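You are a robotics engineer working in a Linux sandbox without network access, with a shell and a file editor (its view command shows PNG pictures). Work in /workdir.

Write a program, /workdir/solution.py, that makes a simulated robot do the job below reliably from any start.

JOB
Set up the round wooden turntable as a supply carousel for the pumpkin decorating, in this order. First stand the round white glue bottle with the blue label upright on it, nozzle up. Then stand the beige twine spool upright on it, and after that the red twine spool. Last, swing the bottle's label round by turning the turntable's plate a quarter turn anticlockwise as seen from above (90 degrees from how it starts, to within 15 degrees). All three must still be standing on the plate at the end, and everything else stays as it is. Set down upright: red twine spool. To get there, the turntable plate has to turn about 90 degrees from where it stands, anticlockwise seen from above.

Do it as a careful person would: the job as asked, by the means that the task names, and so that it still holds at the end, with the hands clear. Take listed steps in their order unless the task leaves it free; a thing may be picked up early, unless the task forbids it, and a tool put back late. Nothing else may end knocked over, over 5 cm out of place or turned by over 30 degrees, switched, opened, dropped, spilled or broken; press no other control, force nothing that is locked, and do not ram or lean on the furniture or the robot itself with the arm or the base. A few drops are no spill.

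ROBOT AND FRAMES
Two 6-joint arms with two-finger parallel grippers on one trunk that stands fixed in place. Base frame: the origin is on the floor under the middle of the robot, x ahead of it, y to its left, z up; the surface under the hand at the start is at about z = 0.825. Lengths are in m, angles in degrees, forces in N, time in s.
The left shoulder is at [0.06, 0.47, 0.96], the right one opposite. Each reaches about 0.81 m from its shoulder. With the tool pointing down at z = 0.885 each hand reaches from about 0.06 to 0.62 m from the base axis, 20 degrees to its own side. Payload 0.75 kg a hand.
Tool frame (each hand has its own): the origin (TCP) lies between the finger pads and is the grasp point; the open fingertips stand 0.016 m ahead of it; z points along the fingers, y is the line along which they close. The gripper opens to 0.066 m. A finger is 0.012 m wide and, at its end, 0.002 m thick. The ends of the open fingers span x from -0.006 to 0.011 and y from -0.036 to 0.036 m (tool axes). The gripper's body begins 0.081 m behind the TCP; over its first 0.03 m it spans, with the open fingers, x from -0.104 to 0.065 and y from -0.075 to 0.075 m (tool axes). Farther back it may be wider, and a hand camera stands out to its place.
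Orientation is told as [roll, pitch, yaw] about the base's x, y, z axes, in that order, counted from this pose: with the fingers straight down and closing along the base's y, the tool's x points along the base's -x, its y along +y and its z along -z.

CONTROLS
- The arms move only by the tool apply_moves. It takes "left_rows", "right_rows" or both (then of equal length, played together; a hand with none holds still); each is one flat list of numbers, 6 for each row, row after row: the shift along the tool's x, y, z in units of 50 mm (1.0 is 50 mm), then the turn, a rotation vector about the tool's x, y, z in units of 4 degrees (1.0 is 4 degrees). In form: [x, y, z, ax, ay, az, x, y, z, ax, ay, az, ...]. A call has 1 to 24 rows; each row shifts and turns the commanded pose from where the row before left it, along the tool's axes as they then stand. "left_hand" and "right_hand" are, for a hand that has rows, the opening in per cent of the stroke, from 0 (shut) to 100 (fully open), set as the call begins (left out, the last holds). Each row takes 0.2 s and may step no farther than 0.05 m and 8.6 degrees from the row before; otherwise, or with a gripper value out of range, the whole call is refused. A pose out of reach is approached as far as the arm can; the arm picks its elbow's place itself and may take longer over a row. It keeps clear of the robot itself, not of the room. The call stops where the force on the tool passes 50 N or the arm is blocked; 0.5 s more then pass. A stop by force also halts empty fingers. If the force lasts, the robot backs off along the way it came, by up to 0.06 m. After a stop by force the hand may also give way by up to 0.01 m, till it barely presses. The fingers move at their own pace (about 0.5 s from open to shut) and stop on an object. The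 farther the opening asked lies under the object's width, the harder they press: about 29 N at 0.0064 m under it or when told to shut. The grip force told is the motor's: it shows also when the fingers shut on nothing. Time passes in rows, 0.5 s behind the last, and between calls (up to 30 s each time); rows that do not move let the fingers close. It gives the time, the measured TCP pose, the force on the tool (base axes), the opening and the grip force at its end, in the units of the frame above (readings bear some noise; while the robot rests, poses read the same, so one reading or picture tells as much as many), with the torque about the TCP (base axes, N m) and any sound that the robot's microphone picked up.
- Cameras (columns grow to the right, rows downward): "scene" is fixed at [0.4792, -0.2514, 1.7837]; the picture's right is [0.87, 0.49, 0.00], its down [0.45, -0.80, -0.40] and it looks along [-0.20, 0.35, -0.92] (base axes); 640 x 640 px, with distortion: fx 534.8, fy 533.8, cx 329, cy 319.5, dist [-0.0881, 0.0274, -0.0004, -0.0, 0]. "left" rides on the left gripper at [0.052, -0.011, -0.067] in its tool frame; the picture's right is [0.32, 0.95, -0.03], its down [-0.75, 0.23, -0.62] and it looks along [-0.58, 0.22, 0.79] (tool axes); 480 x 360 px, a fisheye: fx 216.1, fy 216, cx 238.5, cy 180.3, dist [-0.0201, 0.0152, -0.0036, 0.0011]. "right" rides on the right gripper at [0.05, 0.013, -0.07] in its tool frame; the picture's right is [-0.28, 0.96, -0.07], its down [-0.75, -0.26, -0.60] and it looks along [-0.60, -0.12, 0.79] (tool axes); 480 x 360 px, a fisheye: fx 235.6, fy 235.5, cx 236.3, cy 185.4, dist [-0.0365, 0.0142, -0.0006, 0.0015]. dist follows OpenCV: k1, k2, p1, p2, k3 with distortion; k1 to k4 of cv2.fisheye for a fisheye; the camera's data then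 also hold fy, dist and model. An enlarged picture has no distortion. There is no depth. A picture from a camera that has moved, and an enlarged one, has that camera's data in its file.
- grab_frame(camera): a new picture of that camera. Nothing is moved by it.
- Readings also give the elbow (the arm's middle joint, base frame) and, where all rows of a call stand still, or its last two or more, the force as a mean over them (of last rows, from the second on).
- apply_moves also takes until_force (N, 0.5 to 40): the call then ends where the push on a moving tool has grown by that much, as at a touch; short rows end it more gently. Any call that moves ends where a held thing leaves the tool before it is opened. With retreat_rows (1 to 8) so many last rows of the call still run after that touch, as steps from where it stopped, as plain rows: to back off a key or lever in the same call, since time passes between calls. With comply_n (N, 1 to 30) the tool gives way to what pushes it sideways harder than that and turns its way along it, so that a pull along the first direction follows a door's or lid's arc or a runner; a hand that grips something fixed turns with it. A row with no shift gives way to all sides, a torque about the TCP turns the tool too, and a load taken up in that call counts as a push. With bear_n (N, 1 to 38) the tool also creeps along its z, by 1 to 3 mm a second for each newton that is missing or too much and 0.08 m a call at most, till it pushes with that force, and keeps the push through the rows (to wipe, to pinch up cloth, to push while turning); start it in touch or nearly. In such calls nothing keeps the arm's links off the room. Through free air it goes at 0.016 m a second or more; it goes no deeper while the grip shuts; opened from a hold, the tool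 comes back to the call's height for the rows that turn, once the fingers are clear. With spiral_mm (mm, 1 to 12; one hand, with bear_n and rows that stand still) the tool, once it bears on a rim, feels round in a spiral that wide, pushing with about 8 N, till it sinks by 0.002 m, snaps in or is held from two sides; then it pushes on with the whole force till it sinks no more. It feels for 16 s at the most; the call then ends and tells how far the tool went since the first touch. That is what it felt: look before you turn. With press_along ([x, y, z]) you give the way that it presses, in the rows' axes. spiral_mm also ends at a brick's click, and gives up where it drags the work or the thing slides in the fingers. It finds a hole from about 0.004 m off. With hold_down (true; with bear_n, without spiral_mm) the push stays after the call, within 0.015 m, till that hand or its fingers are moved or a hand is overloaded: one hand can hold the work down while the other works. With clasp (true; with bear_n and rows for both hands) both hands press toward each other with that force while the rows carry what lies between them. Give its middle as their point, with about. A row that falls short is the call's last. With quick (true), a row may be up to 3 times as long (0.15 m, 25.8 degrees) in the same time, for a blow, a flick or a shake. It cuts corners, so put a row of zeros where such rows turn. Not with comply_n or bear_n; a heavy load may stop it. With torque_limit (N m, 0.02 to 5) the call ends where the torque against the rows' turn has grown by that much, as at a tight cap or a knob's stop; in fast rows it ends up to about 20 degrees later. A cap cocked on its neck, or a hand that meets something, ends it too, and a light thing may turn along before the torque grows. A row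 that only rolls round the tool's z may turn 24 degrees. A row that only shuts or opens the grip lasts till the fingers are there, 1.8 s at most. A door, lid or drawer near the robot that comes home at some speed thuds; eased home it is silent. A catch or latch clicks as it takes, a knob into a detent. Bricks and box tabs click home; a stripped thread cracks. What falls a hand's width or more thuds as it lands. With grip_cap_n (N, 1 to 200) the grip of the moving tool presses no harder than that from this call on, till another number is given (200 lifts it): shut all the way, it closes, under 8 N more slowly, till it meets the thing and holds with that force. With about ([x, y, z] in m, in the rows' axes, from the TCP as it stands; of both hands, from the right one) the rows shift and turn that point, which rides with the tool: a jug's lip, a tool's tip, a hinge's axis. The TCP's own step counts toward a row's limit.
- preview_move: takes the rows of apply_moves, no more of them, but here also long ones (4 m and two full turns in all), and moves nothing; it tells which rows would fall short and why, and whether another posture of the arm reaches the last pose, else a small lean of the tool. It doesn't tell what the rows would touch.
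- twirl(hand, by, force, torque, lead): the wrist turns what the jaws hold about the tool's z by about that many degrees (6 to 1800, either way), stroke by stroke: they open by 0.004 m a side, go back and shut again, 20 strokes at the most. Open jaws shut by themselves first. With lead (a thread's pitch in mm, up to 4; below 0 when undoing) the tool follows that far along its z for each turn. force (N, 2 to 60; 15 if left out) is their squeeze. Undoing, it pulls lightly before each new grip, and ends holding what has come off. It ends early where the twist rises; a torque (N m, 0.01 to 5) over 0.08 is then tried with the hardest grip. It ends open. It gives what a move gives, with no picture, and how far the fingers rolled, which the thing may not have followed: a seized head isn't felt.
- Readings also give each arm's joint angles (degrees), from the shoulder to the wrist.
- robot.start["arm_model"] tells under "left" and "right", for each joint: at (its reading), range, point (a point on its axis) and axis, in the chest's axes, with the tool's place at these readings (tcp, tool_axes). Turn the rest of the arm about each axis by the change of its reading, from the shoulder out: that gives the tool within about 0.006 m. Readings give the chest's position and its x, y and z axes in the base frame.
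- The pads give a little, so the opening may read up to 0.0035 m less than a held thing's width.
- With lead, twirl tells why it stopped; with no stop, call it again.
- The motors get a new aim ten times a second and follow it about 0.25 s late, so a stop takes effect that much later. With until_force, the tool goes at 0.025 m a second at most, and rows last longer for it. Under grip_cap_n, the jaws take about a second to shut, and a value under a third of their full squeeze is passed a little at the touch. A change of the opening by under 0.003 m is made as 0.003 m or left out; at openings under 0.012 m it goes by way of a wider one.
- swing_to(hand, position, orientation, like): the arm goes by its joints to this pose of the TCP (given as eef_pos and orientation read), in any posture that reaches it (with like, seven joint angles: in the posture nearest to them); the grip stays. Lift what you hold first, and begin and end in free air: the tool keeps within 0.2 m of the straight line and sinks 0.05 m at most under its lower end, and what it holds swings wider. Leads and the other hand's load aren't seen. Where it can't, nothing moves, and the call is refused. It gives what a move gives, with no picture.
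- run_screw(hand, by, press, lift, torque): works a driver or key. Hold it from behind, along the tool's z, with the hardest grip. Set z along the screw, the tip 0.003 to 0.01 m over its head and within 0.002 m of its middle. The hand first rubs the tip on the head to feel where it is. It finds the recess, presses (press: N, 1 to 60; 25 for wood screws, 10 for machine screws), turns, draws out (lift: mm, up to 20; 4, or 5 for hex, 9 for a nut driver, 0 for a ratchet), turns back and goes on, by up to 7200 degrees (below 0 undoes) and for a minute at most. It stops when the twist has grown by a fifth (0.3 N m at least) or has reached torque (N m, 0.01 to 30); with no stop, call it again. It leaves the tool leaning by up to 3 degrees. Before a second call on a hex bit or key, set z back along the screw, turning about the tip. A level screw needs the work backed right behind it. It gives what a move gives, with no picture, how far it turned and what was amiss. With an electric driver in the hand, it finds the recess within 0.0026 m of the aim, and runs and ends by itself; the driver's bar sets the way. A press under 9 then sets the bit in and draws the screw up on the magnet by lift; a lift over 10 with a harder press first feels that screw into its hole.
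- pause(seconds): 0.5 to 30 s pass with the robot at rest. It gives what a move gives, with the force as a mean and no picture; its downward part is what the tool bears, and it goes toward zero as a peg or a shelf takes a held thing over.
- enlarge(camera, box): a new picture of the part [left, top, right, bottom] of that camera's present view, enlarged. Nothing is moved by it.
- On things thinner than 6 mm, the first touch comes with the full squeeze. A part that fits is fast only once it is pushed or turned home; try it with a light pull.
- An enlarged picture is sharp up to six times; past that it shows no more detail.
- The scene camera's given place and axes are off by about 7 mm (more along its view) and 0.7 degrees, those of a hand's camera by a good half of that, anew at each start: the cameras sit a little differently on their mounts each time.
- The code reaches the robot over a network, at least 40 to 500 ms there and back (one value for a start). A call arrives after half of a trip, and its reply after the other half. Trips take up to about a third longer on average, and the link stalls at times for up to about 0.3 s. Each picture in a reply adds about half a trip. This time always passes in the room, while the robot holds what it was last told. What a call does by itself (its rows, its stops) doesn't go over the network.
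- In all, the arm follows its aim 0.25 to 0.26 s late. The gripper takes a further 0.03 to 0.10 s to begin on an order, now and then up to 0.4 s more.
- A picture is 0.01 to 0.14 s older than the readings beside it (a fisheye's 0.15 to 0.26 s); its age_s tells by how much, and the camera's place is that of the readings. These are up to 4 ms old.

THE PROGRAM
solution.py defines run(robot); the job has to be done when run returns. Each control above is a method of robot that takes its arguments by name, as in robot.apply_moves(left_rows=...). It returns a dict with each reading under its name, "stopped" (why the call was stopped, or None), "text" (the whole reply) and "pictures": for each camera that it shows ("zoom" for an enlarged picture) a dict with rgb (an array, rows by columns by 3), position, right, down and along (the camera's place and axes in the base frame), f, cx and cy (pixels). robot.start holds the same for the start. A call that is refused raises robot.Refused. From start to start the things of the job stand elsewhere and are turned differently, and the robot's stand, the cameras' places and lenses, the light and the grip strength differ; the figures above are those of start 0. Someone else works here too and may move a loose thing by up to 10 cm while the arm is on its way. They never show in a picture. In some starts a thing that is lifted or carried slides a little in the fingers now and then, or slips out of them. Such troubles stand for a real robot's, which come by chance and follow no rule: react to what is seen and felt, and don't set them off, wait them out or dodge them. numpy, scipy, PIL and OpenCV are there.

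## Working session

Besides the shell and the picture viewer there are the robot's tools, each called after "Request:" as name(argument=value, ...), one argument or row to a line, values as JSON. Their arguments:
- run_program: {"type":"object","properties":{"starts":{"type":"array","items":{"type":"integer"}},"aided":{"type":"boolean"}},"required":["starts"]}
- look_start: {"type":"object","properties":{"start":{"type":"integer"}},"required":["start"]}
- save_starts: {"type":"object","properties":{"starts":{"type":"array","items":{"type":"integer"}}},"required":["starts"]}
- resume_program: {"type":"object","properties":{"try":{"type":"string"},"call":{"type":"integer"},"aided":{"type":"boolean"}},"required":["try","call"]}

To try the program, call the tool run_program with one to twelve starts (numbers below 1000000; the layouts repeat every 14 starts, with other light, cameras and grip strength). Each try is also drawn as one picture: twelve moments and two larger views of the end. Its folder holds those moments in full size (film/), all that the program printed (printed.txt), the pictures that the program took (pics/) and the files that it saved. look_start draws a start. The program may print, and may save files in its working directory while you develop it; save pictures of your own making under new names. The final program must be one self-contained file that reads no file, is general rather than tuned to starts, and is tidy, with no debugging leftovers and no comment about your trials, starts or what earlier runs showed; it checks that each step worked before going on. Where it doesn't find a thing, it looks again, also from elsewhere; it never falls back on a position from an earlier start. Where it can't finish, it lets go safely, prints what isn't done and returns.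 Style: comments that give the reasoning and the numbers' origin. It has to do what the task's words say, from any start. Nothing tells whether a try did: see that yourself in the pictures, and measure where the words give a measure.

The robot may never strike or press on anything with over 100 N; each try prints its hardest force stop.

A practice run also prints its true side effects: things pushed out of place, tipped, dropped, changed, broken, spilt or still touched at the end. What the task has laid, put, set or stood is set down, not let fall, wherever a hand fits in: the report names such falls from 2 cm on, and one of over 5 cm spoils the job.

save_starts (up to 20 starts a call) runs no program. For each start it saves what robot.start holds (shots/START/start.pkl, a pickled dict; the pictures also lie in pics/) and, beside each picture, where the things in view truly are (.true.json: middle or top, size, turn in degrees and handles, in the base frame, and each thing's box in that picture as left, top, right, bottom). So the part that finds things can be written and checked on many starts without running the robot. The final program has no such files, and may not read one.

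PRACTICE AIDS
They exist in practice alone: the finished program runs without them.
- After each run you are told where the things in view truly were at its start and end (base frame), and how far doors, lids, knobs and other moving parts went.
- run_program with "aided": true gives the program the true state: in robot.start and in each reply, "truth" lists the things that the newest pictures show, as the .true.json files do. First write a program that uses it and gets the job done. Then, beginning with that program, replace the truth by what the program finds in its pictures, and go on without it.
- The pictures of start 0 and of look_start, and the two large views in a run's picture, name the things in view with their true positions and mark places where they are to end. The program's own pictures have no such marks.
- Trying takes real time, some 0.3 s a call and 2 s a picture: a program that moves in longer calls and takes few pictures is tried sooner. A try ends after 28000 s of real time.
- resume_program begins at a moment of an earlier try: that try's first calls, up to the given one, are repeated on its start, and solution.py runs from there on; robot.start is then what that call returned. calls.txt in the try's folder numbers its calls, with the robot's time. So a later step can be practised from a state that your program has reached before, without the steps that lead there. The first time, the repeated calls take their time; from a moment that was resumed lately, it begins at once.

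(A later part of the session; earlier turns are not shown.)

View /workdir/v/m0.png

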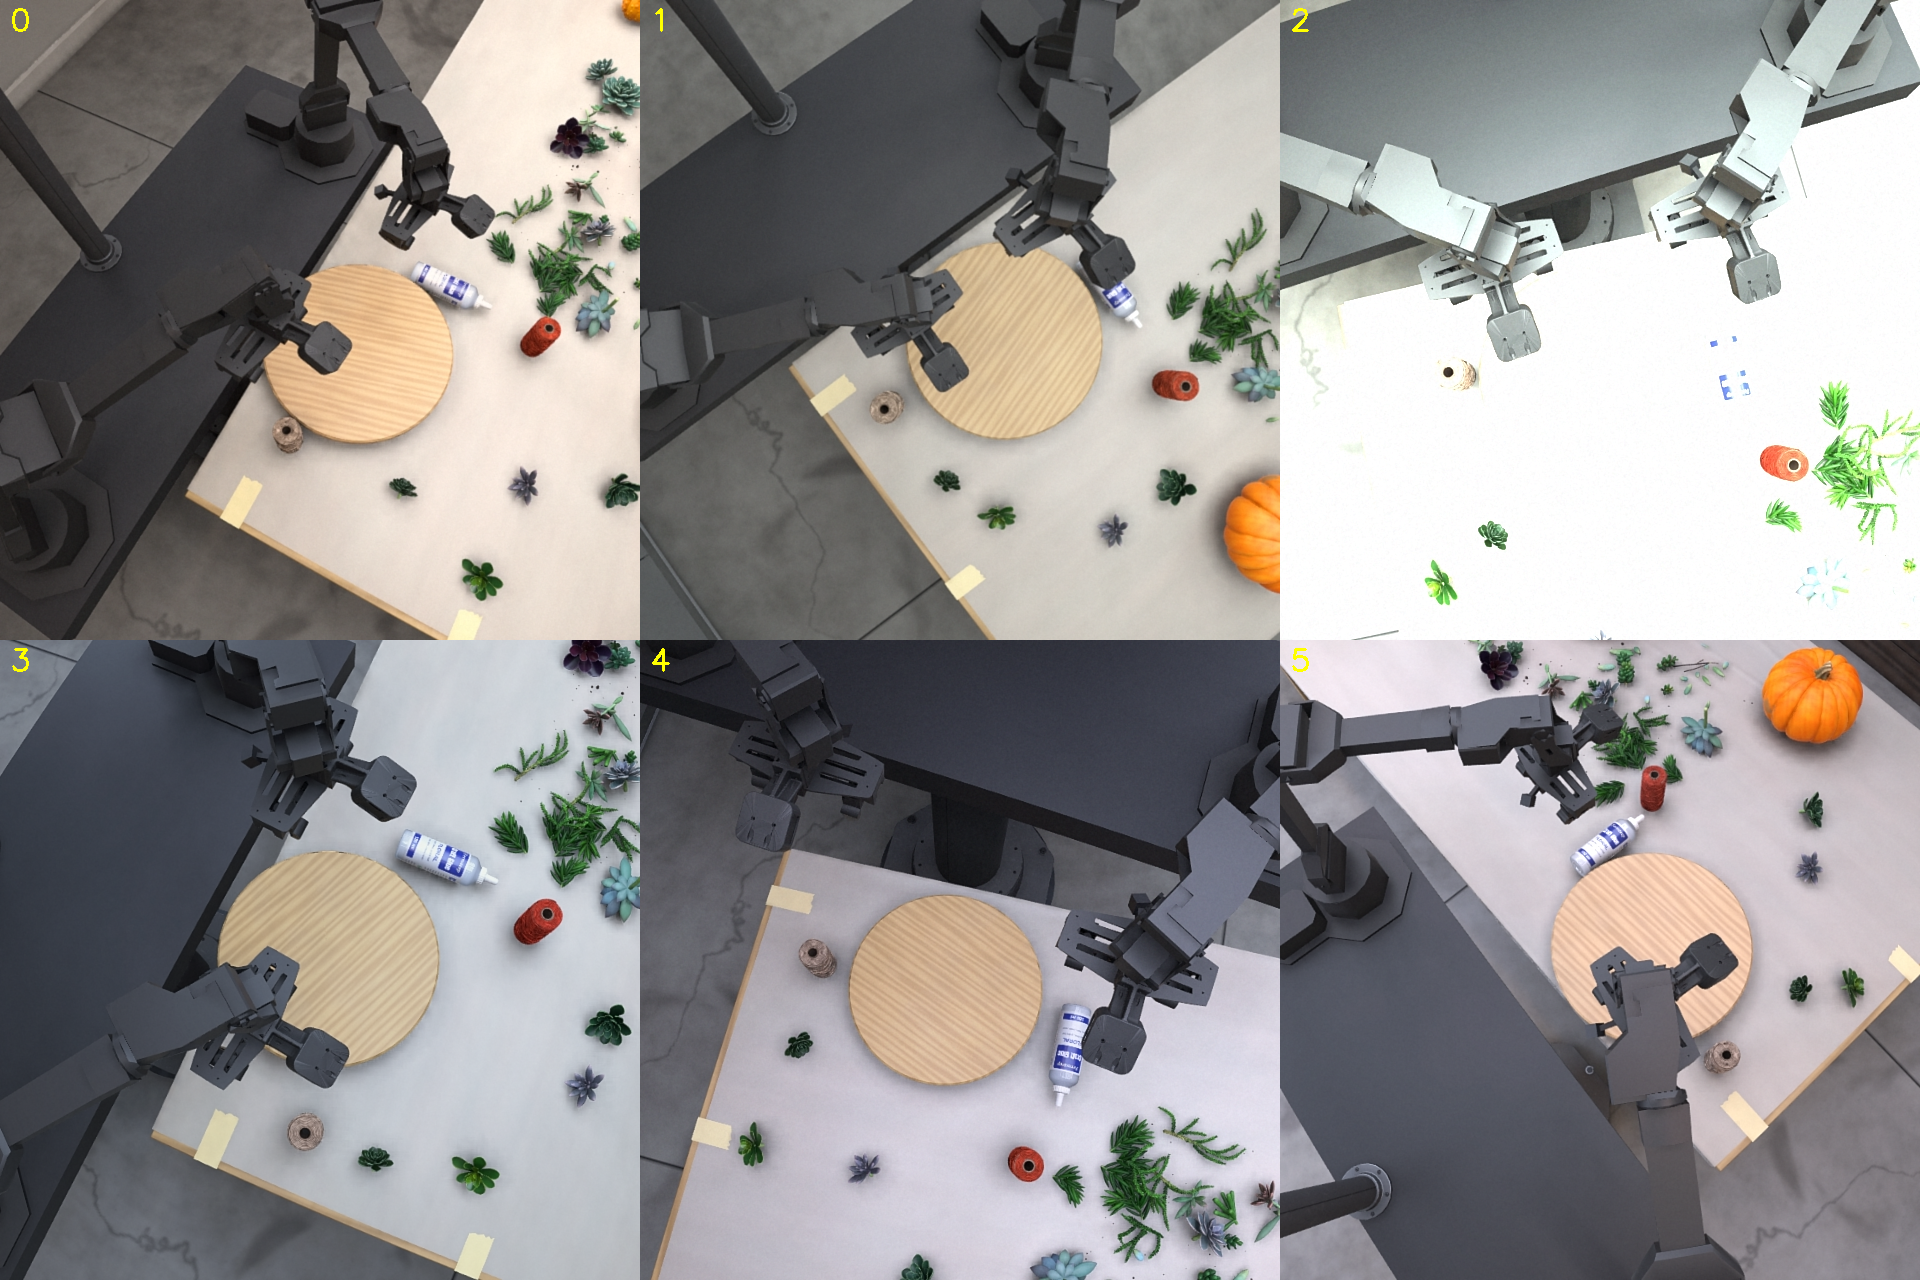

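View /workdir/v/m1.png

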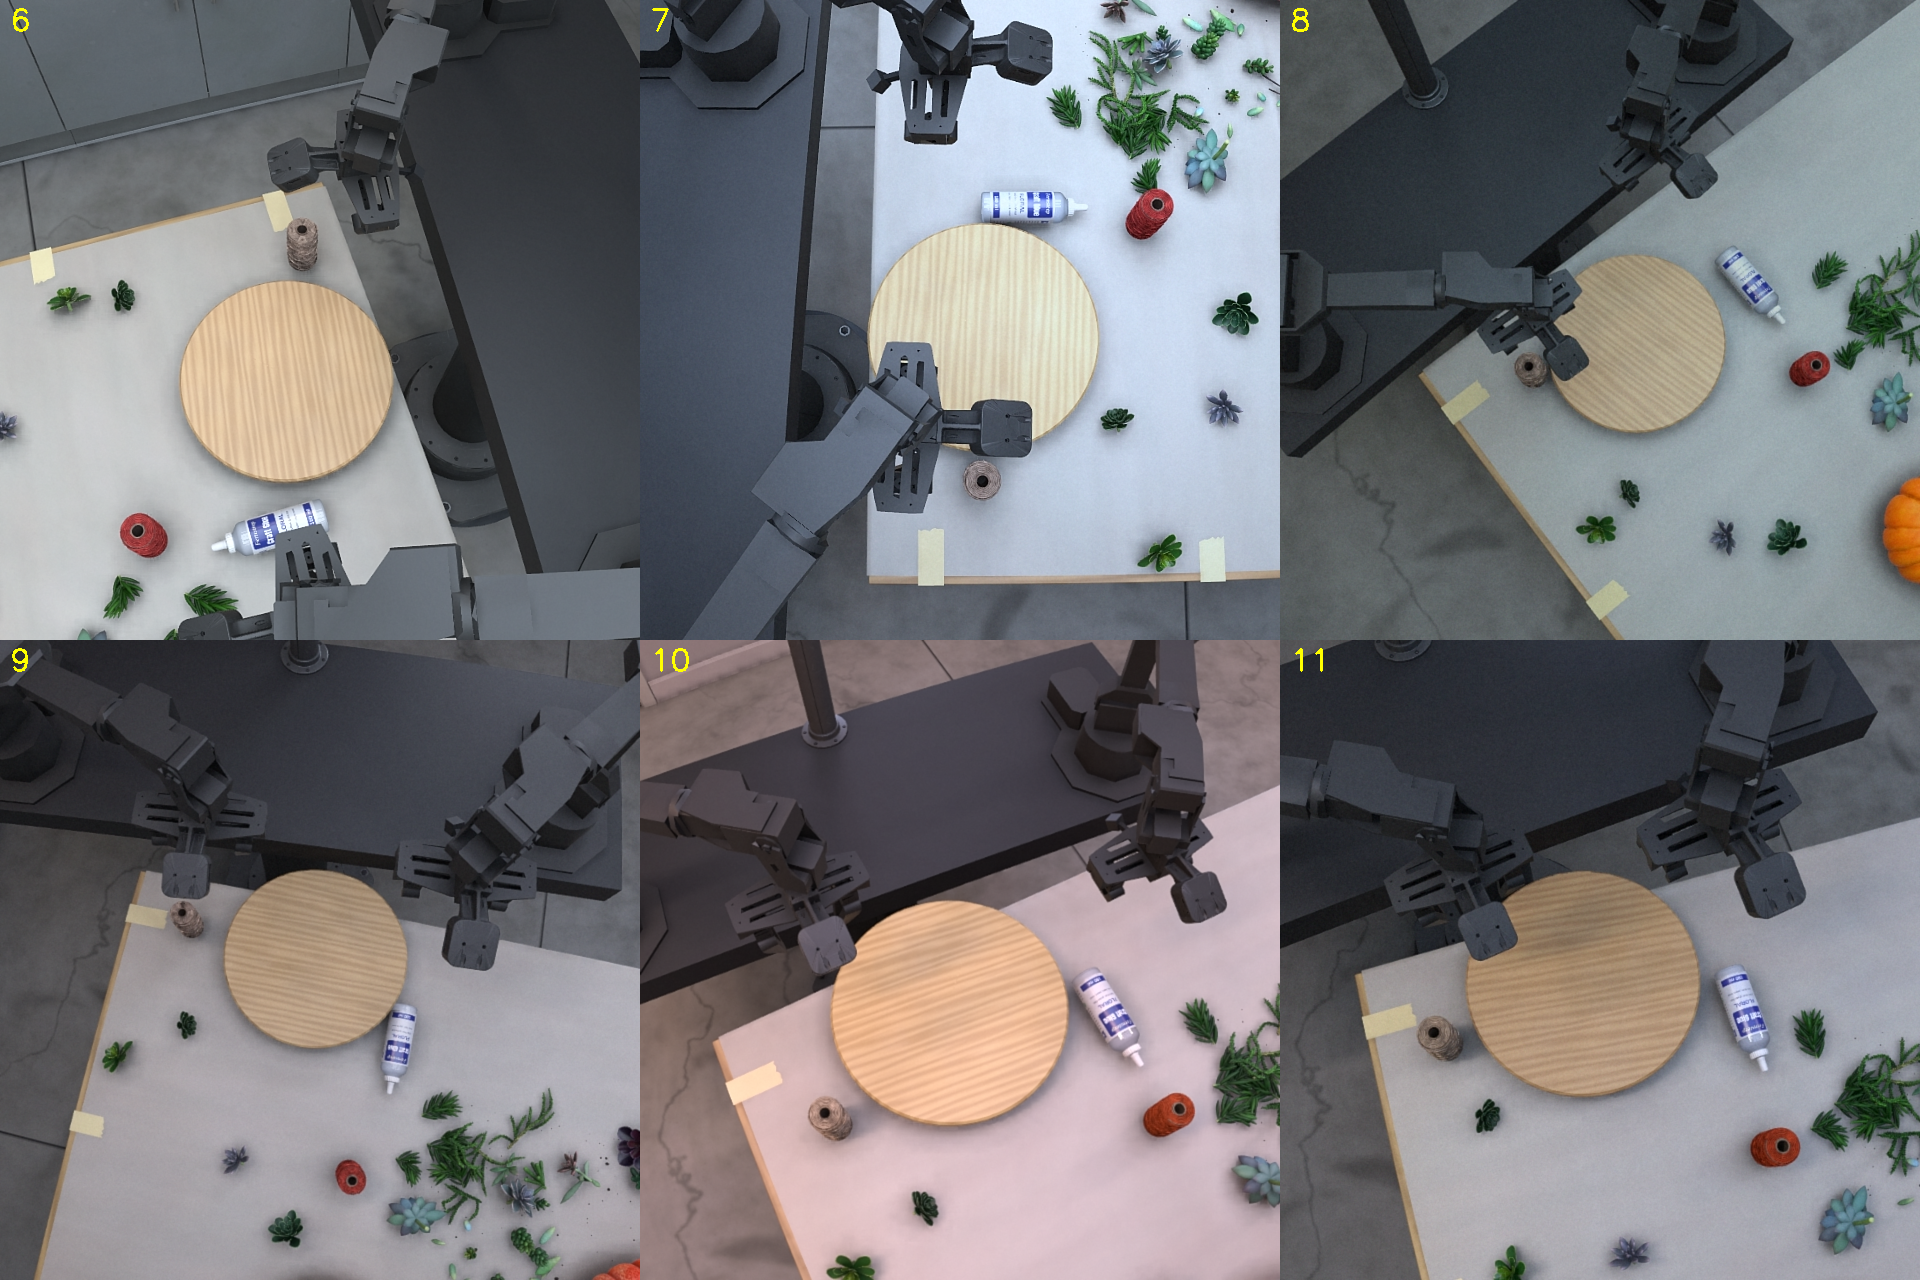

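View /workdir/v/m2.png

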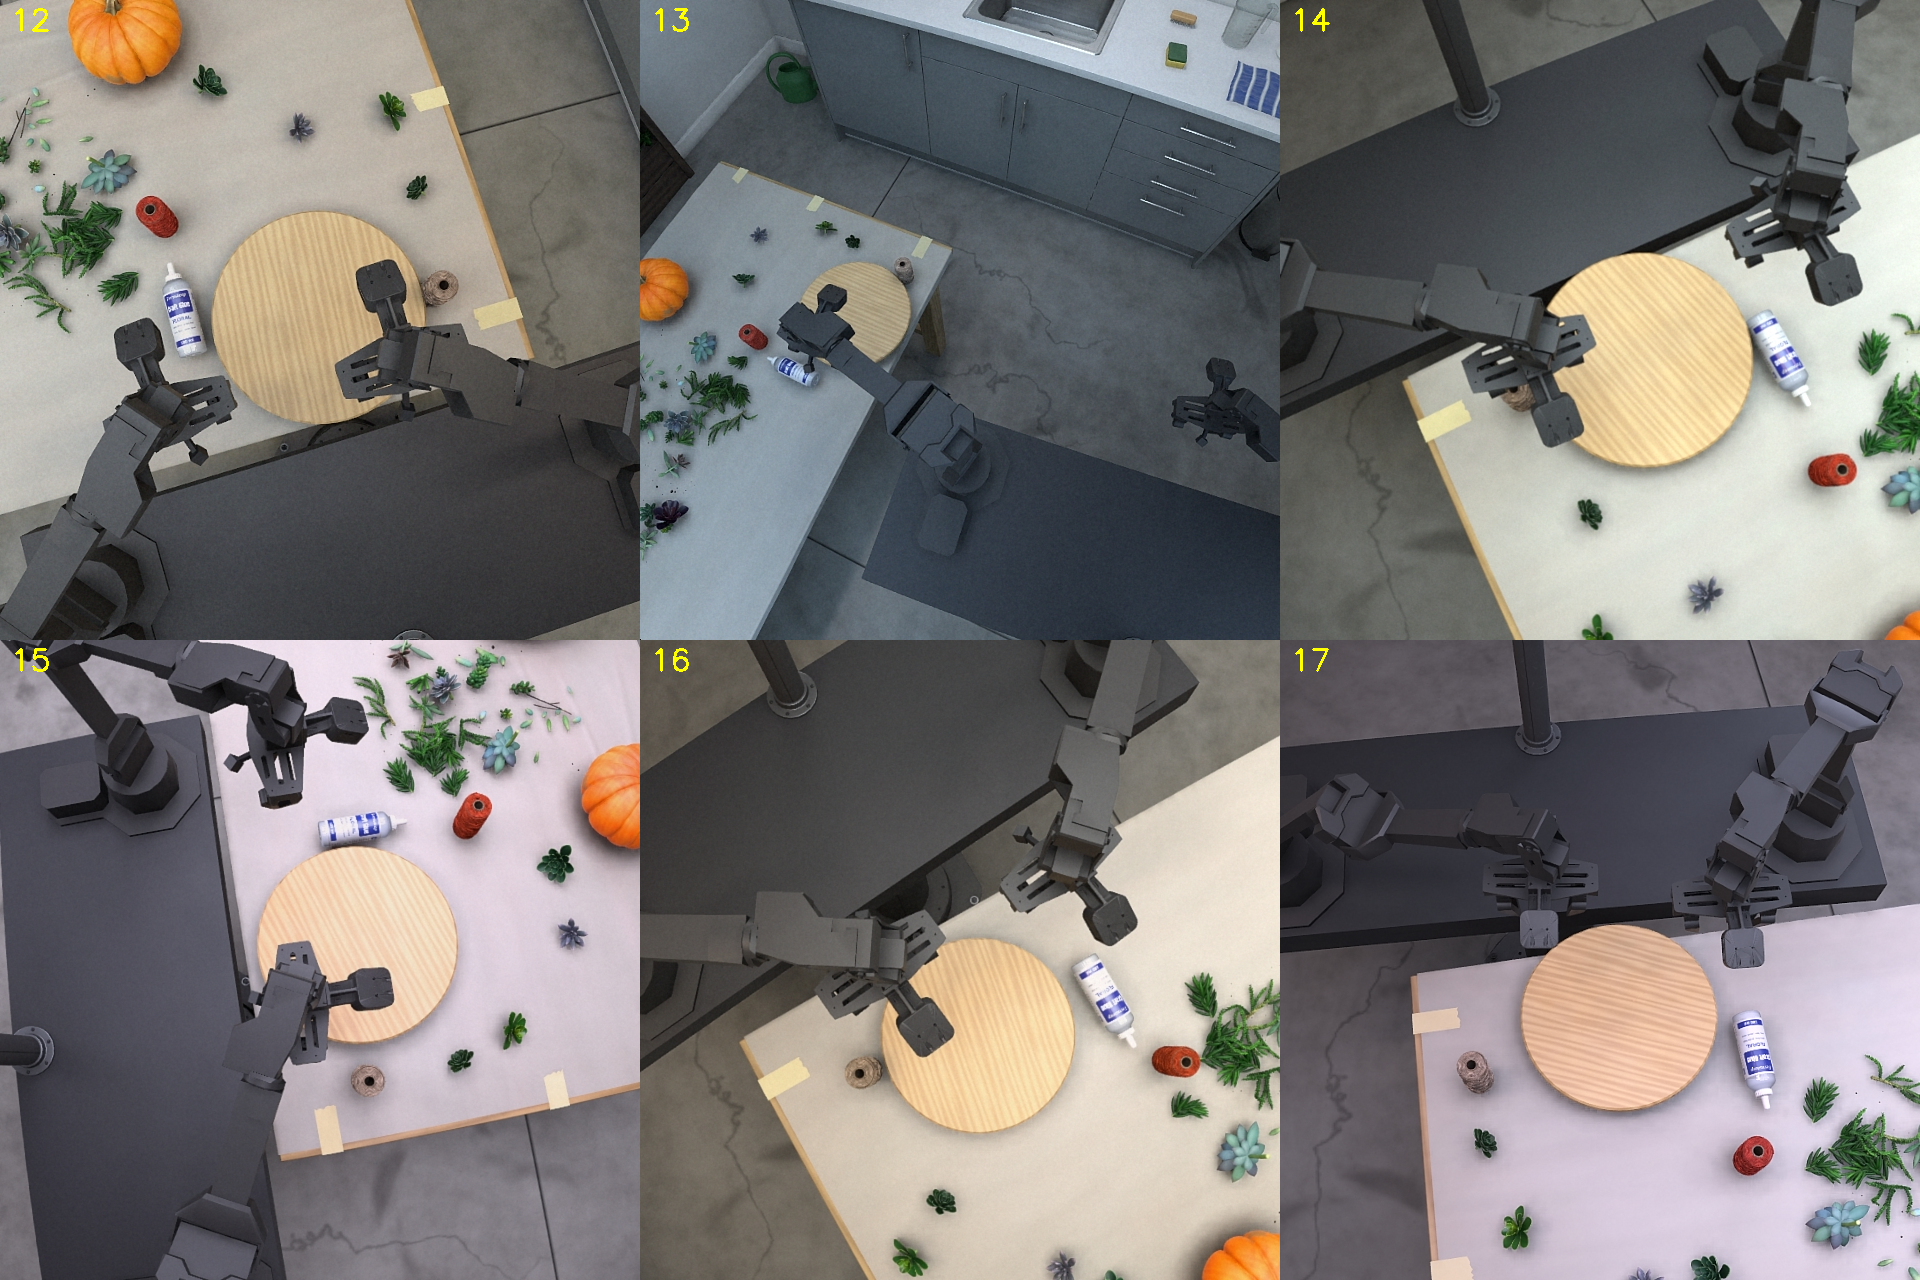

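```bash
cd /workdir && python3 -c "
import json,pickle
for i in range(20):
    T={}
    for c in ['scene','left','right']:
        for t in json.load(open(f'shots/{i}/pics/000_{c}.true.json'))['things']:
            T.setdefault(t['name'],t)
    s=pickle.load(open(f'shots/{i}/start.pkl','rb'))
    print('==',i,s['left_eef_pos'],s['right_eef_pos'],s['pictures']['scene']['position'],s['pictures']['scene']['along'],s['pictures']['scene']['f'], s['chest position'])
    for n in ['turntable','craft glue bottle','glue tip cap','jute twine spool','red twine spool']:
        t=T.get(n)
        if t: print('   ',n,t.get('centre',t.get('top')),t['size'],t['yaw'],t.get('tilt'),t.get('foot_top_z'))
        else: print('   ',n,None)
    print('    now',T['turntable plate']['now'])
"
```

```text
== 0 [0.3535, 0.2242, 1.0439] [0.2804, -0.0746, 1.1001] [ 0.4792 -0.2514  1.7837] [-0.1957  0.3514 -0.9155] 534.8 [-0.0001, -0.0001, 0.96]
    turntable [0.359, 0.067, 0.868] [0.239, 0.239] 19.0 None None
    craft glue bottle [0.457, 0.268, 0.849] [0.048, 0.048, 0.16] -89.0 90 [0.825, 0.873]
    glue tip cap [0.532, 0.27, 0.849] [0.013, 0.011, 0.021] -89.0 90 [0.844, 0.855]
    jute twine spool [0.331, -0.136, 0.872] [0.045, 0.043, 0.094] -45.0 0 [0.825, 0.92]
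    red twine spool [0.644, 0.245, 0.872] [0.045, 0.043, 0.094] 83.0 0 [0.825, 0.92]
    now 0.0
== 1 [0.2972, 0.1928, 1.1402] [0.2897, -0.0177, 1.04] [0.3803 0.0044 1.8468] [-0.0759  0.0566 -0.9955] 554.9 [-0.0001, -0.0, 0.96]
    turntable [0.401, 0.093, 0.861] [0.242, 0.242] -69.0 None None
    craft glue bottle [0.449, 0.307, 0.842] [0.048, 0.048, 0.158] -90.0 90 [0.818, 0.865]
    glue tip cap [0.523, 0.307, 0.842] [0.013, 0.011, 0.021] -90.0 90 [0.836, 0.847]
    jute twine spool [0.373, -0.143, 0.867] [0.049, 0.047, 0.099] -32.0 0 [0.818, 0.917]
    red twine spool [0.647, 0.286, 0.867] [0.049, 0.047, 0.099] 46.0 0 [0.818, 0.917]
    now 0.0
== 2 [0.3356, 0.1134, 1.0206] [0.3272, -0.1359, 1.0216] [ 0.5025 -0.0835  1.78  ] [-0.1389  0.0459 -0.9892] 652.1 [-0.0, 0.0, 0.96]
    turntable [0.455, -0.071, 0.844] [0.212, 0.212] 167.0 None None
    craft glue bottle [0.532, 0.131, 0.829] [0.047, 0.047, 0.156] -95.0 90 [0.806, 0.853]
    glue tip cap [0.606, 0.124, 0.829] [0.013, 0.011, 0.021] -95.0 90 [0.824, 0.835]
    jute twine spool [0.402, -0.248, 0.854] [0.045, 0.043, 0.097] -45.0 0 [0.806, 0.903]
    red twine spool [0.667, 0.157, 0.854] [0.045, 0.043, 0.097] 102.0 0 [0.806, 0.903]
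    now -0.0
== 3 [0.2977, 0.1927, 1.0964] [0.3498, -0.0561, 1.015] [ 0.4685 -0.0859  1.7583] [-0.1016  0.2031 -0.9739] 651.4 [-0.0001, -0.0001, 0.9599]
    turntable [0.374, 0.095, 0.839] [0.224, 0.224] -108.0 None None
    craft glue bottle [0.472, 0.311, 0.822] [0.047, 0.047, 0.156] -87.0 90 [0.799, 0.846]
    glue tip cap [0.546, 0.315, 0.822] [0.013, 0.011, 0.021] -87.0 90 [0.817, 0.828]
    jute twine spool [0.457, -0.144, 0.847] [0.046, 0.044, 0.097] 94.0 0 [0.799, 0.896]
    red twine spool [0.631, 0.273, 0.847] [0.046, 0.044, 0.097] 40.0 0 [0.799, 0.896]
    now -0.0
== 4 [0.4163, 0.2917, 0.9803] [0.3449, -0.0785, 1.0034] [0.6204 0.1702 1.6519] [-0.226  -0.0796 -0.9709] 631.8 [-0.0, -0.0002, 0.9601]
    turntable [0.45, 0.107, 0.751] [0.194, 0.194] -103.0 None None
    craft glue bottle [0.483, 0.306, 0.737] [0.042, 0.042, 0.14] -84.0 90 [0.716, 0.758]
    glue tip cap [0.549, 0.313, 0.737] [0.011, 0.01, 0.018] -84.0 90 [0.732, 0.742]
    jute twine spool [0.476, -0.08, 0.756] [0.04, 0.038, 0.08] 163.0 0 [0.716, 0.796]
    red twine spool [0.646, 0.292, 0.756] [0.04, 0.038, 0.08] -123.0 0 [0.716, 0.796]
    now 0.0
== 5 [0.4086, 0.27, 1.0343] [0.2777, -0.0832, 1.0938] [ 0.1955 -0.154   1.7772] [ 0.1608  0.2076 -0.9649] 559.7 [-0.0001, 0.0002, 0.9601]
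    turntable [0.421, 0.036, 0.86] [0.242, 0.242] 100.0 None None
    craft glue bottle [0.49, 0.243, 0.84] [0.048, 0.048, 0.158] -87.0 90 [0.817, 0.864]
    glue tip cap [0.564, 0.247, 0.84] [0.013, 0.011, 0.021] -87.0 90 [0.835, 0.846]
    jute twine spool [0.384, -0.188, 0.864] [0.044, 0.042, 0.094] 79.0 0 [0.817, 0.911]
    red twine spool [0.616, 0.272, 0.864] [0.044, 0.042, 0.094] -95.0 0 [0.817, 0.911]
    now -0.0
== 6 [0.4367, 0.3944, 0.9593] [0.2841, -0.0564, 0.9305] [0.455  0.417  1.6963] [-0.0815 -0.4111 -0.9079] 729.2 [-0.0, -0.0, 0.9599]
    turntable [0.418, 0.076, 0.764] [0.2, 0.2] 91.0 None None
    craft glue bottle [0.474, 0.274, 0.75] [0.043, 0.043, 0.142] -85.0 90 [0.728, 0.771]
    glue tip cap [0.541, 0.28, 0.75] [0.012, 0.01, 0.019] -85.0 90 [0.745, 0.755]
    jute twine spool [0.359, -0.115, 0.771] [0.043, 0.041, 0.087] 132.0 0 [0.728, 0.815]
    red twine spool [0.627, 0.255, 0.771] [0.043, 0.041, 0.087] 14.0 0 [0.728, 0.815]
    now 0.0
== 7 [0.3587, 0.2882, 1.0083] [0.3476, -0.0659, 0.9935] [ 0.3917 -0.0726  1.7116] [-0.006   0.1779 -0.984 ] 697.1 [0.0001, -0.0001, 0.9601]
    turntable [0.422, 0.073, 0.783] [0.216, 0.216] -88.0 None None
    craft glue bottle [0.488, 0.26, 0.767] [0.044, 0.044, 0.145] -88.0 90 [0.745, 0.788]
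    glue tip cap [0.557, 0.263, 0.767] [0.012, 0.01, 0.019] -88.0 90 [0.761, 0.772]
    jute twine spool [0.425, -0.119, 0.79] [0.045, 0.043, 0.09] 149.0 0 [0.745, 0.835]
    red twine spool [0.647, 0.247, 0.79] [0.045, 0.043, 0.09] 115.0 0 [0.745, 0.835]
    now 0.0
== 8 [0.264, 0.1214, 1.0933] [0.3214, -0.1486, 1.0234] [ 0.576  -0.2228  2.1238] [-0.1668  0.1466 -0.975 ] 759.9 [-0.0, 0.0002, 0.96]
    turntable [0.419, -0.026, 0.847] [0.214, 0.214] 15.0 None None
    craft glue bottle [0.481, 0.197, 0.833] [0.047, 0.047, 0.157] -93.0 90 [0.809, 0.856]
    glue tip cap [0.555, 0.193, 0.833] [0.013, 0.011, 0.021] -93.0 90 [0.827, 0.838]
    jute twine spool [0.344, -0.193, 0.857] [0.047, 0.045, 0.095] -164.0 0 [0.809, 0.904]
    red twine spool [0.652, 0.161, 0.857] [0.047, 0.045, 0.095] 134.0 0 [0.809, 0.904]
    now 0.0
== 9 [0.3318, 0.2551, 1.0831] [0.2855, -0.0502, 1.0519] [0.5694 0.1224 1.7556] [-0.1994 -0.0307 -0.9794] 585.8 [-0.0, -0.0001, 0.9599]
    turntable [0.353, 0.099, 0.785] [0.214, 0.214] -90.0 None None
    craft glue bottle [0.487, 0.255, 0.768] [0.043, 0.043, 0.144] -94.0 90 [0.746, 0.789]
    glue tip cap [0.555, 0.251, 0.768] [0.012, 0.01, 0.019] -94.0 90 [0.763, 0.773]
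    jute twine spool [0.324, -0.126, 0.791] [0.042, 0.04, 0.09] -34.0 0 [0.746, 0.836]
    red twine spool [0.701, 0.202, 0.791] [0.042, 0.04, 0.09] -2.0 0 [0.746, 0.836]
    now -0.0
== 10 [0.4031, 0.2557, 1.031] [0.3255, -0.1407, 1.0635] [ 0.7071 -0.1203  1.726 ] [-0.3963  0.165  -0.9032] 635.5 [-0.0001, 0.0001, 0.9602]
    turntable [0.401, 0.004, 0.852] [0.242, 0.242] -90.0 None None
    craft glue bottle [0.51, 0.221, 0.832] [0.047, 0.047, 0.157] -86.0 90 [0.809, 0.856]
    glue tip cap [0.583, 0.226, 0.832] [0.013, 0.011, 0.021] -86.0 90 [0.827, 0.838]
    jute twine spool [0.497, -0.211, 0.858] [0.045, 0.043, 0.098] -137.0 0 [0.809, 0.907]
    red twine spool [0.674, 0.216, 0.858] [0.045, 0.043, 0.098] -75.0 0 [0.809, 0.907]
    now 0.0
== 11 [0.366, 0.2025, 1.0076] [0.2862, -0.0415, 0.9231] [ 0.6167 -0.023   1.6725] [-0.2839  0.1177 -0.9516] 704.5 [0.0002, 0.0001, 0.96]
    turntable [0.368, 0.06, 0.759] [0.217, 0.217] 82.0 None None
    craft glue bottle [0.499, 0.244, 0.742] [0.042, 0.042, 0.141] -96.0 90 [0.721, 0.763]
    glue tip cap [0.565, 0.237, 0.742] [0.011, 0.01, 0.019] -96.0 90 [0.737, 0.747]
    jute twine spool [0.377, -0.142, 0.763] [0.044, 0.042, 0.084] -101.0 0 [0.721, 0.805]
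    red twine spool [0.668, 0.199, 0.763] [0.044, 0.042, 0.084] -135.0 0 [0.721, 0.805]
    now 0.0
== 12 [0.2988, 0.1913, 1.0867] [0.2794, -0.0794, 1.1048] [0.2964 0.0116 1.8297] [ 0.1001 -0.0309 -0.9945] 559.5 [0.0, 0.0, 0.96]
    turntable [0.394, -0.016, 0.879] [0.252, 0.252] -2.0 None None
    craft glue bottle [0.474, 0.209, 0.859] [0.049, 0.049, 0.162] -91.0 90 [0.834, 0.883]
    glue tip cap [0.551, 0.208, 0.859] [0.013, 0.011, 0.021] -91.0 90 [0.853, 0.864]
    jute twine spool [0.375, -0.222, 0.884] [0.049, 0.047, 0.099] 103.0 0 [0.834, 0.933]
    red twine spool [0.639, 0.202, 0.884] [0.049, 0.047, 0.099] 97.0 0 [0.834, 0.933]
    now 0.0
== 13 [0.1741, 0.8113, 1.017] [0.288, 0.0241, 0.9628] [0.004  0.4416 1.9153] [ 0.3465  0.1193 -0.9304] 444.4 [0.0, -0.0001, 0.96]
    turntable [0.348, 0.888, 0.801] [0.218, 0.218] -91.0 None None
    craft glue bottle [0.147, 0.982, 0.785] [0.044, 0.044, 0.148] -5.0 90 [0.762, 0.807]
    glue tip cap [0.153, 1.052, 0.785] [0.012, 0.01, 0.019] -5.0 90 [0.779, 0.79]
    jute twine spool [0.509, 0.799, 0.804] [0.047, 0.045, 0.083] -109.0 0 [0.762, 0.845]
    red twine spool [0.19, 1.116, 0.804] [0.047, 0.045, 0.083] 154.0 0 [0.762, 0.845]
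    now 0.0
== 14 [0.3398, 0.2448, 1.0948] [0.3425, -0.0889, 1.0421] [ 0.5267 -0.0642  1.8261] [-0.2345  0.1108 -0.9658] 612.8 [0.0001, -0.0, 0.96]
    turntable [0.359, 0.067, 0.868] [0.239, 0.239] 19.0 None None
    craft glue bottle [0.457, 0.268, 0.849] [0.048, 0.048, 0.16] -89.0 90 [0.825, 0.873]
    glue tip cap [0.532, 0.27, 0.849] [0.013, 0.011, 0.021] -89.0 90 [0.844, 0.855]
    jute twine spool [0.331, -0.136, 0.872] [0.045, 0.043, 0.094] -45.0 0 [0.825, 0.92]
    red twine spool [0.644, 0.245, 0.872] [0.045, 0.043, 0.094] 83.0 0 [0.825, 0.92]
    now 0.0
== 15 [0.3058, 0.2853, 1.108] [0.2887, -0.0276, 1.0397] [ 0.3058 -0.0998  1.8272] [ 0.0285  0.1682 -0.9853] 565.6 [-0.0001, -0.0001, 0.9601]
    turntable [0.401, 0.093, 0.861] [0.242, 0.242] -69.0 None None
    craft glue bottle [0.449, 0.307, 0.842] [0.048, 0.048, 0.158] -90.0 90 [0.818, 0.865]
    glue tip cap [0.523, 0.307, 0.842] [0.013, 0.011, 0.021] -90.0 90 [0.836, 0.847]
    jute twine spool [0.373, -0.143, 0.867] [0.049, 0.047, 0.099] -32.0 0 [0.818, 0.917]
    red twine spool [0.647, 0.286, 0.867] [0.049, 0.047, 0.099] 46.0 0 [0.818, 0.917]
    now 0.0
== 16 [0.3375, 0.1077, 1.0208] [0.3305, -0.1276, 1.0474] [ 0.4493 -0.0977  1.7826] [-0.0952  0.067  -0.9932] 595.4 [-0.0001, -0.0001, 0.9601]
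    turntable [0.455, -0.071, 0.844] [0.212, 0.212] 167.0 None None
    craft glue bottle [0.532, 0.131, 0.829] [0.047, 0.047, 0.156] -95.0 90 [0.806, 0.853]
    glue tip cap [0.606, 0.124, 0.829] [0.013, 0.011, 0.021] -95.0 90 [0.824, 0.835]
    jute twine spool [0.402, -0.248, 0.854] [0.045, 0.043, 0.097] -45.0 0 [0.806, 0.903]
    red twine spool [0.667, 0.157, 0.854] [0.045, 0.043, 0.097] 102.0 0 [0.806, 0.903]
    now -0.0
== 17 [0.3454, 0.2363, 1.0856] [0.2905, -0.0105, 1.0691] [0.7959 0.0191 2.0545] [-0.3613  0.038  -0.9317] 783.0 [-0.0, -0.0001, 0.9598]
    turntable [0.374, 0.095, 0.839] [0.224, 0.224] -108.0 None None
    craft glue bottle [0.472, 0.311, 0.822] [0.047, 0.047, 0.156] -87.0 90 [0.799, 0.846]
    glue tip cap [0.546, 0.315, 0.822] [0.013, 0.011, 0.021] -87.0 90 [0.817, 0.828]
    jute twine spool [0.457, -0.144, 0.847] [0.046, 0.044, 0.097] 94.0 0 [0.799, 0.896]
    red twine spool [0.631, 0.273, 0.847] [0.046, 0.044, 0.097] 40.0 0 [0.799, 0.896]
    now -0.0
== 18 [0.4532, 0.3092, 0.9694] [0.3512, -0.0431, 0.9673] [0.6706 0.0306 1.6391] [-0.3362  0.0705 -0.9391] 658.4 [-0.0001, -0.0, 0.9599]
    turntable [0.45, 0.107, 0.751] [0.194, 0.194] -103.0 None None
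    craft glue bottle [0.483, 0.306, 0.737] [0.042, 0.042, 0.14] -84.0 90 [0.716, 0.758]
    glue tip cap [0.549, 0.313, 0.737] [0.011, 0.01, 0.018] -84.0 90 [0.732, 0.742]
    jute twine spool [0.476, -0.08, 0.756] [0.04, 0.038, 0.08] 163.0 0 [0.716, 0.796]
    red twine spool [0.646, 0.292, 0.756] [0.04, 0.038, 0.08] -123.0 0 [0.716, 0.796]
    now 0.0
== 19 [0.3949, 0.2526, 1.0343] [0.3491, -0.0588, 1.0339] [0.4851 0.1288 1.8121] [-0.162  -0.1035 -0.9813] 566.0 [0.0001, 0.0001, 0.9601]
    turntable [0.421, 0.036, 0.86] [0.242, 0.242] 100.0 None None
    craft glue bottle [0.49, 0.243, 0.84] [0.048, 0.048, 0.158] -87.0 90 [0.817, 0.864]
    glue tip cap [0.564, 0.247, 0.84] [0.013, 0.011, 0.021] -87.0 90 [0.835, 0.846]
    jute twine spool [0.384, -0.188, 0.864] [0.044, 0.042, 0.094] 79.0 0 [0.817, 0.911]
    red twine spool [0.616, 0.272, 0.864] [0.044, 0.042, 0.094] -95.0 0 [0.817, 0.911]
    now -0.0
```

```bash
cd /workdir && python3 -c "
import cv2, numpy as np
rows=[]
for pair in [(0,2),(4,7),(9,13),(11,12)]:
    ims=[]
    for i in pair:
      for c in ['left','right']:
        im=cv2.imread(f'shots/{i}/pics/000_{c}.png'); cv2.putText(im,str(i)+c,(10,30),0,0.7,(0,255,255),2); ims.append(im)
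    rows.append(np.hstack(ims))
cv2.imwrite('v/h.png',np.vstack(rows))
import pickle
for i in range(20):
    s=pickle.load(open(f'shots/{i}/start.pkl','rb'))
    print(i,s['left_orientation'],s['left_joint angles'],s['right_orientation'],s['right_joint angles'], s['arm_model']['left']['point'][1],s['arm_model']['right']['point'][1])
"
```

```text
0 [0.4, 0.4, -0.1] [40.0, 4.9, 0.0, 87.0, 0.0, 88.7, 39.8] [-0.6, 0.4, 0.1] [60.8, 21.9, 0.0, 51.8, 0.1, 107.0, 60.7] [0.06, 0.47, 0.0] [0.06, -0.47, 0.0]
1 [0.4, 0.5, 0.0] [49.4, 3.8, 0.0, 69.8, 0.2, 107.1, 49.3] [-0.7, 0.4, 0.0] [63.1, 34.0, 0.0, 43.6, 0.1, 103.2, 63.0] [0.06, 0.47, 0.0] [0.06, -0.47, 0.0]
2 [0.7, 0.5, -0.1] [52.3, 19.0, 0.0, 71.8, 0.0, 90.2, 52.2] [-0.5, 0.4, 0.0] [51.3, 14.1, 0.0, 78.8, 0.1, 87.8, 51.2] [0.06, 0.47, 0.0] [0.06, -0.47, 0.0]
3 [0.5, 0.4, -0.1] [49.4, 2.0, 0.0, 80.7, 0.0, 98.0, 49.3] [-0.7, 0.5, 0.0] [55.0, 32.2, 0.0, 51.5, 0.0, 97.1, 55.0] [0.06, 0.47, 0.0] [0.06, -0.47, 0.0]
4 [0.2, 0.6, 0.0] [26.5, 9.5, 0.0, 93.2, 0.1, 78.0, 26.5] [-0.6, 0.5, 0.0] [53.9, 26.5, 0.0, 63.2, 0.1, 91.1, 53.8] [0.06, 0.47, 0.0] [0.06, -0.47, 0.0]
5 [0.5, 0.7, -0.1] [29.9, 8.9, 0.0, 83.6, 0.0, 88.4, 29.7] [-0.7, 0.3, 0.0] [60.6, 19.1, 0.0, 57.5, 0.0, 104.1, 60.5] [0.06, 0.47, 0.0] [0.06, -0.47, 0.0]
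6 [0.0, 0.7, 0.0] [11.3, 8.0, 0.0, 99.5, 0.1, 73.3, 11.3] [-0.7, 0.5, 0.1] [61.5, 25.5, 0.0, 79.0, 0.1, 76.4, 61.4] [0.06, 0.47, 0.0] [0.06, -0.47, 0.0]
7 [0.4, 0.6, 0.0] [31.4, -0.5, 0.0, 100.6, 0.0, 80.6, 31.3] [-0.6, 0.5, 0.1] [54.6, 29.3, 0.0, 60.7, 0.0, 90.9, 54.4] [0.06, 0.47, 0.0] [0.06, -0.47, 0.0]
8 [0.7, 0.4, 0.0] [59.6, 10.0, 0.0, 70.8, 0.0, 100.0, 59.6] [-0.5, 0.5, 0.0] [50.9, 11.3, 0.0, 82.4, 0.1, 87.0, 50.8] [0.06, 0.47, 0.0] [0.06, -0.47, 0.0]
9 [0.4, 0.4, 0.0] [38.4, -1.9, 0.0, 87.9, 0.0, 94.6, 38.3] [-0.6, 0.3, 0.0] [61.7, 25.4, 0.0, 55.8, 0.0, 99.5, 61.7] [0.06, 0.47, 0.0] [0.06, -0.47, 0.0]
10 [0.5, 0.7, -0.1] [32.0, 9.4, 0.0, 83.6, 0.0, 87.9, 31.9] [-0.5, 0.4, 0.0] [51.1, 13.2, 0.0, 72.1, 0.0, 95.5, 51.0] [0.06, 0.47, 0.0] [0.06, -0.47, 0.0]
11 [0.5, 0.5, -0.1] [41.2, 10.1, 0.0, 87.0, -0.1, 83.6, 41.1] [-0.7, 0.4, 0.1] [62.1, 28.7, 0.0, 75.2, 0.1, 77.0, 62.0] [0.06, 0.47, 0.0] [0.06, -0.47, 0.0]
12 [0.6, 0.4, 0.0] [49.5, 2.2, 0.0, 82.2, 0.0, 96.4, 49.4] [-0.5, 0.3, 0.1] [60.7, 20.8, 0.0, 52.7, 0.1, 107.1, 60.6] [0.06, 0.47, 0.0] [0.06, -0.47, 0.0]
13 [-0.5, 0.2, 0.1] [-71.4, 1.0, 0.0, 97.1, -0.1, 82.4, -71.4] [-0.9, 0.4, 0.2] [65.2, 43.1, 0.0, 42.3, 0.0, 95.6, 65.0] [0.06, 0.47, 0.0] [0.06, -0.47, 0.0]
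14 [0.5, 0.4, -0.1] [38.9, 0.7, 0.0, 82.5, -0.1, 97.4, 38.7] [-0.6, 0.5, 0.0] [53.4, 24.7, 0.0, 58.8, 0.1, 97.4, 53.4] [0.06, 0.47, 0.0] [0.06, -0.47, 0.0]
15 [0.3, 0.5, 0.0] [36.8, -8.9, 0.0, 90.8, 0.1, 98.7, 36.8] [-0.7, 0.4, 0.1] [62.6, 31.0, 0.0, 48.8, 0.1, 101.0, 62.5] [0.06, 0.47, 0.0] [0.06, -0.47, 0.0]
16 [0.7, 0.5, -0.1] [52.6, 20.2, 0.0, 69.9, 0.0, 90.8, 52.4] [-0.6, 0.4, 0.0] [51.7, 15.9, 0.0, 71.2, 0.0, 93.6, 51.7] [0.06, 0.47, 0.0] [0.06, -0.47, 0.0]
17 [0.5, 0.5, -0.1] [39.3, 2.5, 0.0, 82.1, 0.0, 96.1, 39.2] [-0.8, 0.4, 0.1] [63.3, 41.8, 0.0, 23.7, 0.1, 115.5, 63.3] [0.06, 0.47, 0.0] [0.06, -0.47, 0.0]
18 [0.2, 0.7, 0.0] [22.2, 14.9, 0.0, 87.7, 0.1, 78.2, 22.1] [-0.6, 0.5, 0.1] [55.7, 34.7, 0.0, 56.4, 0.1, 89.7, 55.6] [0.06, 0.47, 0.0] [0.06, -0.47, 0.0]
19 [0.4, 0.6, -0.1] [33.0, 8.4, 0.0, 84.3, 0.0, 88.1, 32.8] [-0.7, 0.5, 0.1] [54.9, 32.1, 0.0, 48.1, 0.0, 100.7, 54.7] [0.06, 0.47, 0.0] [0.06, -0.47, 0.0]
```

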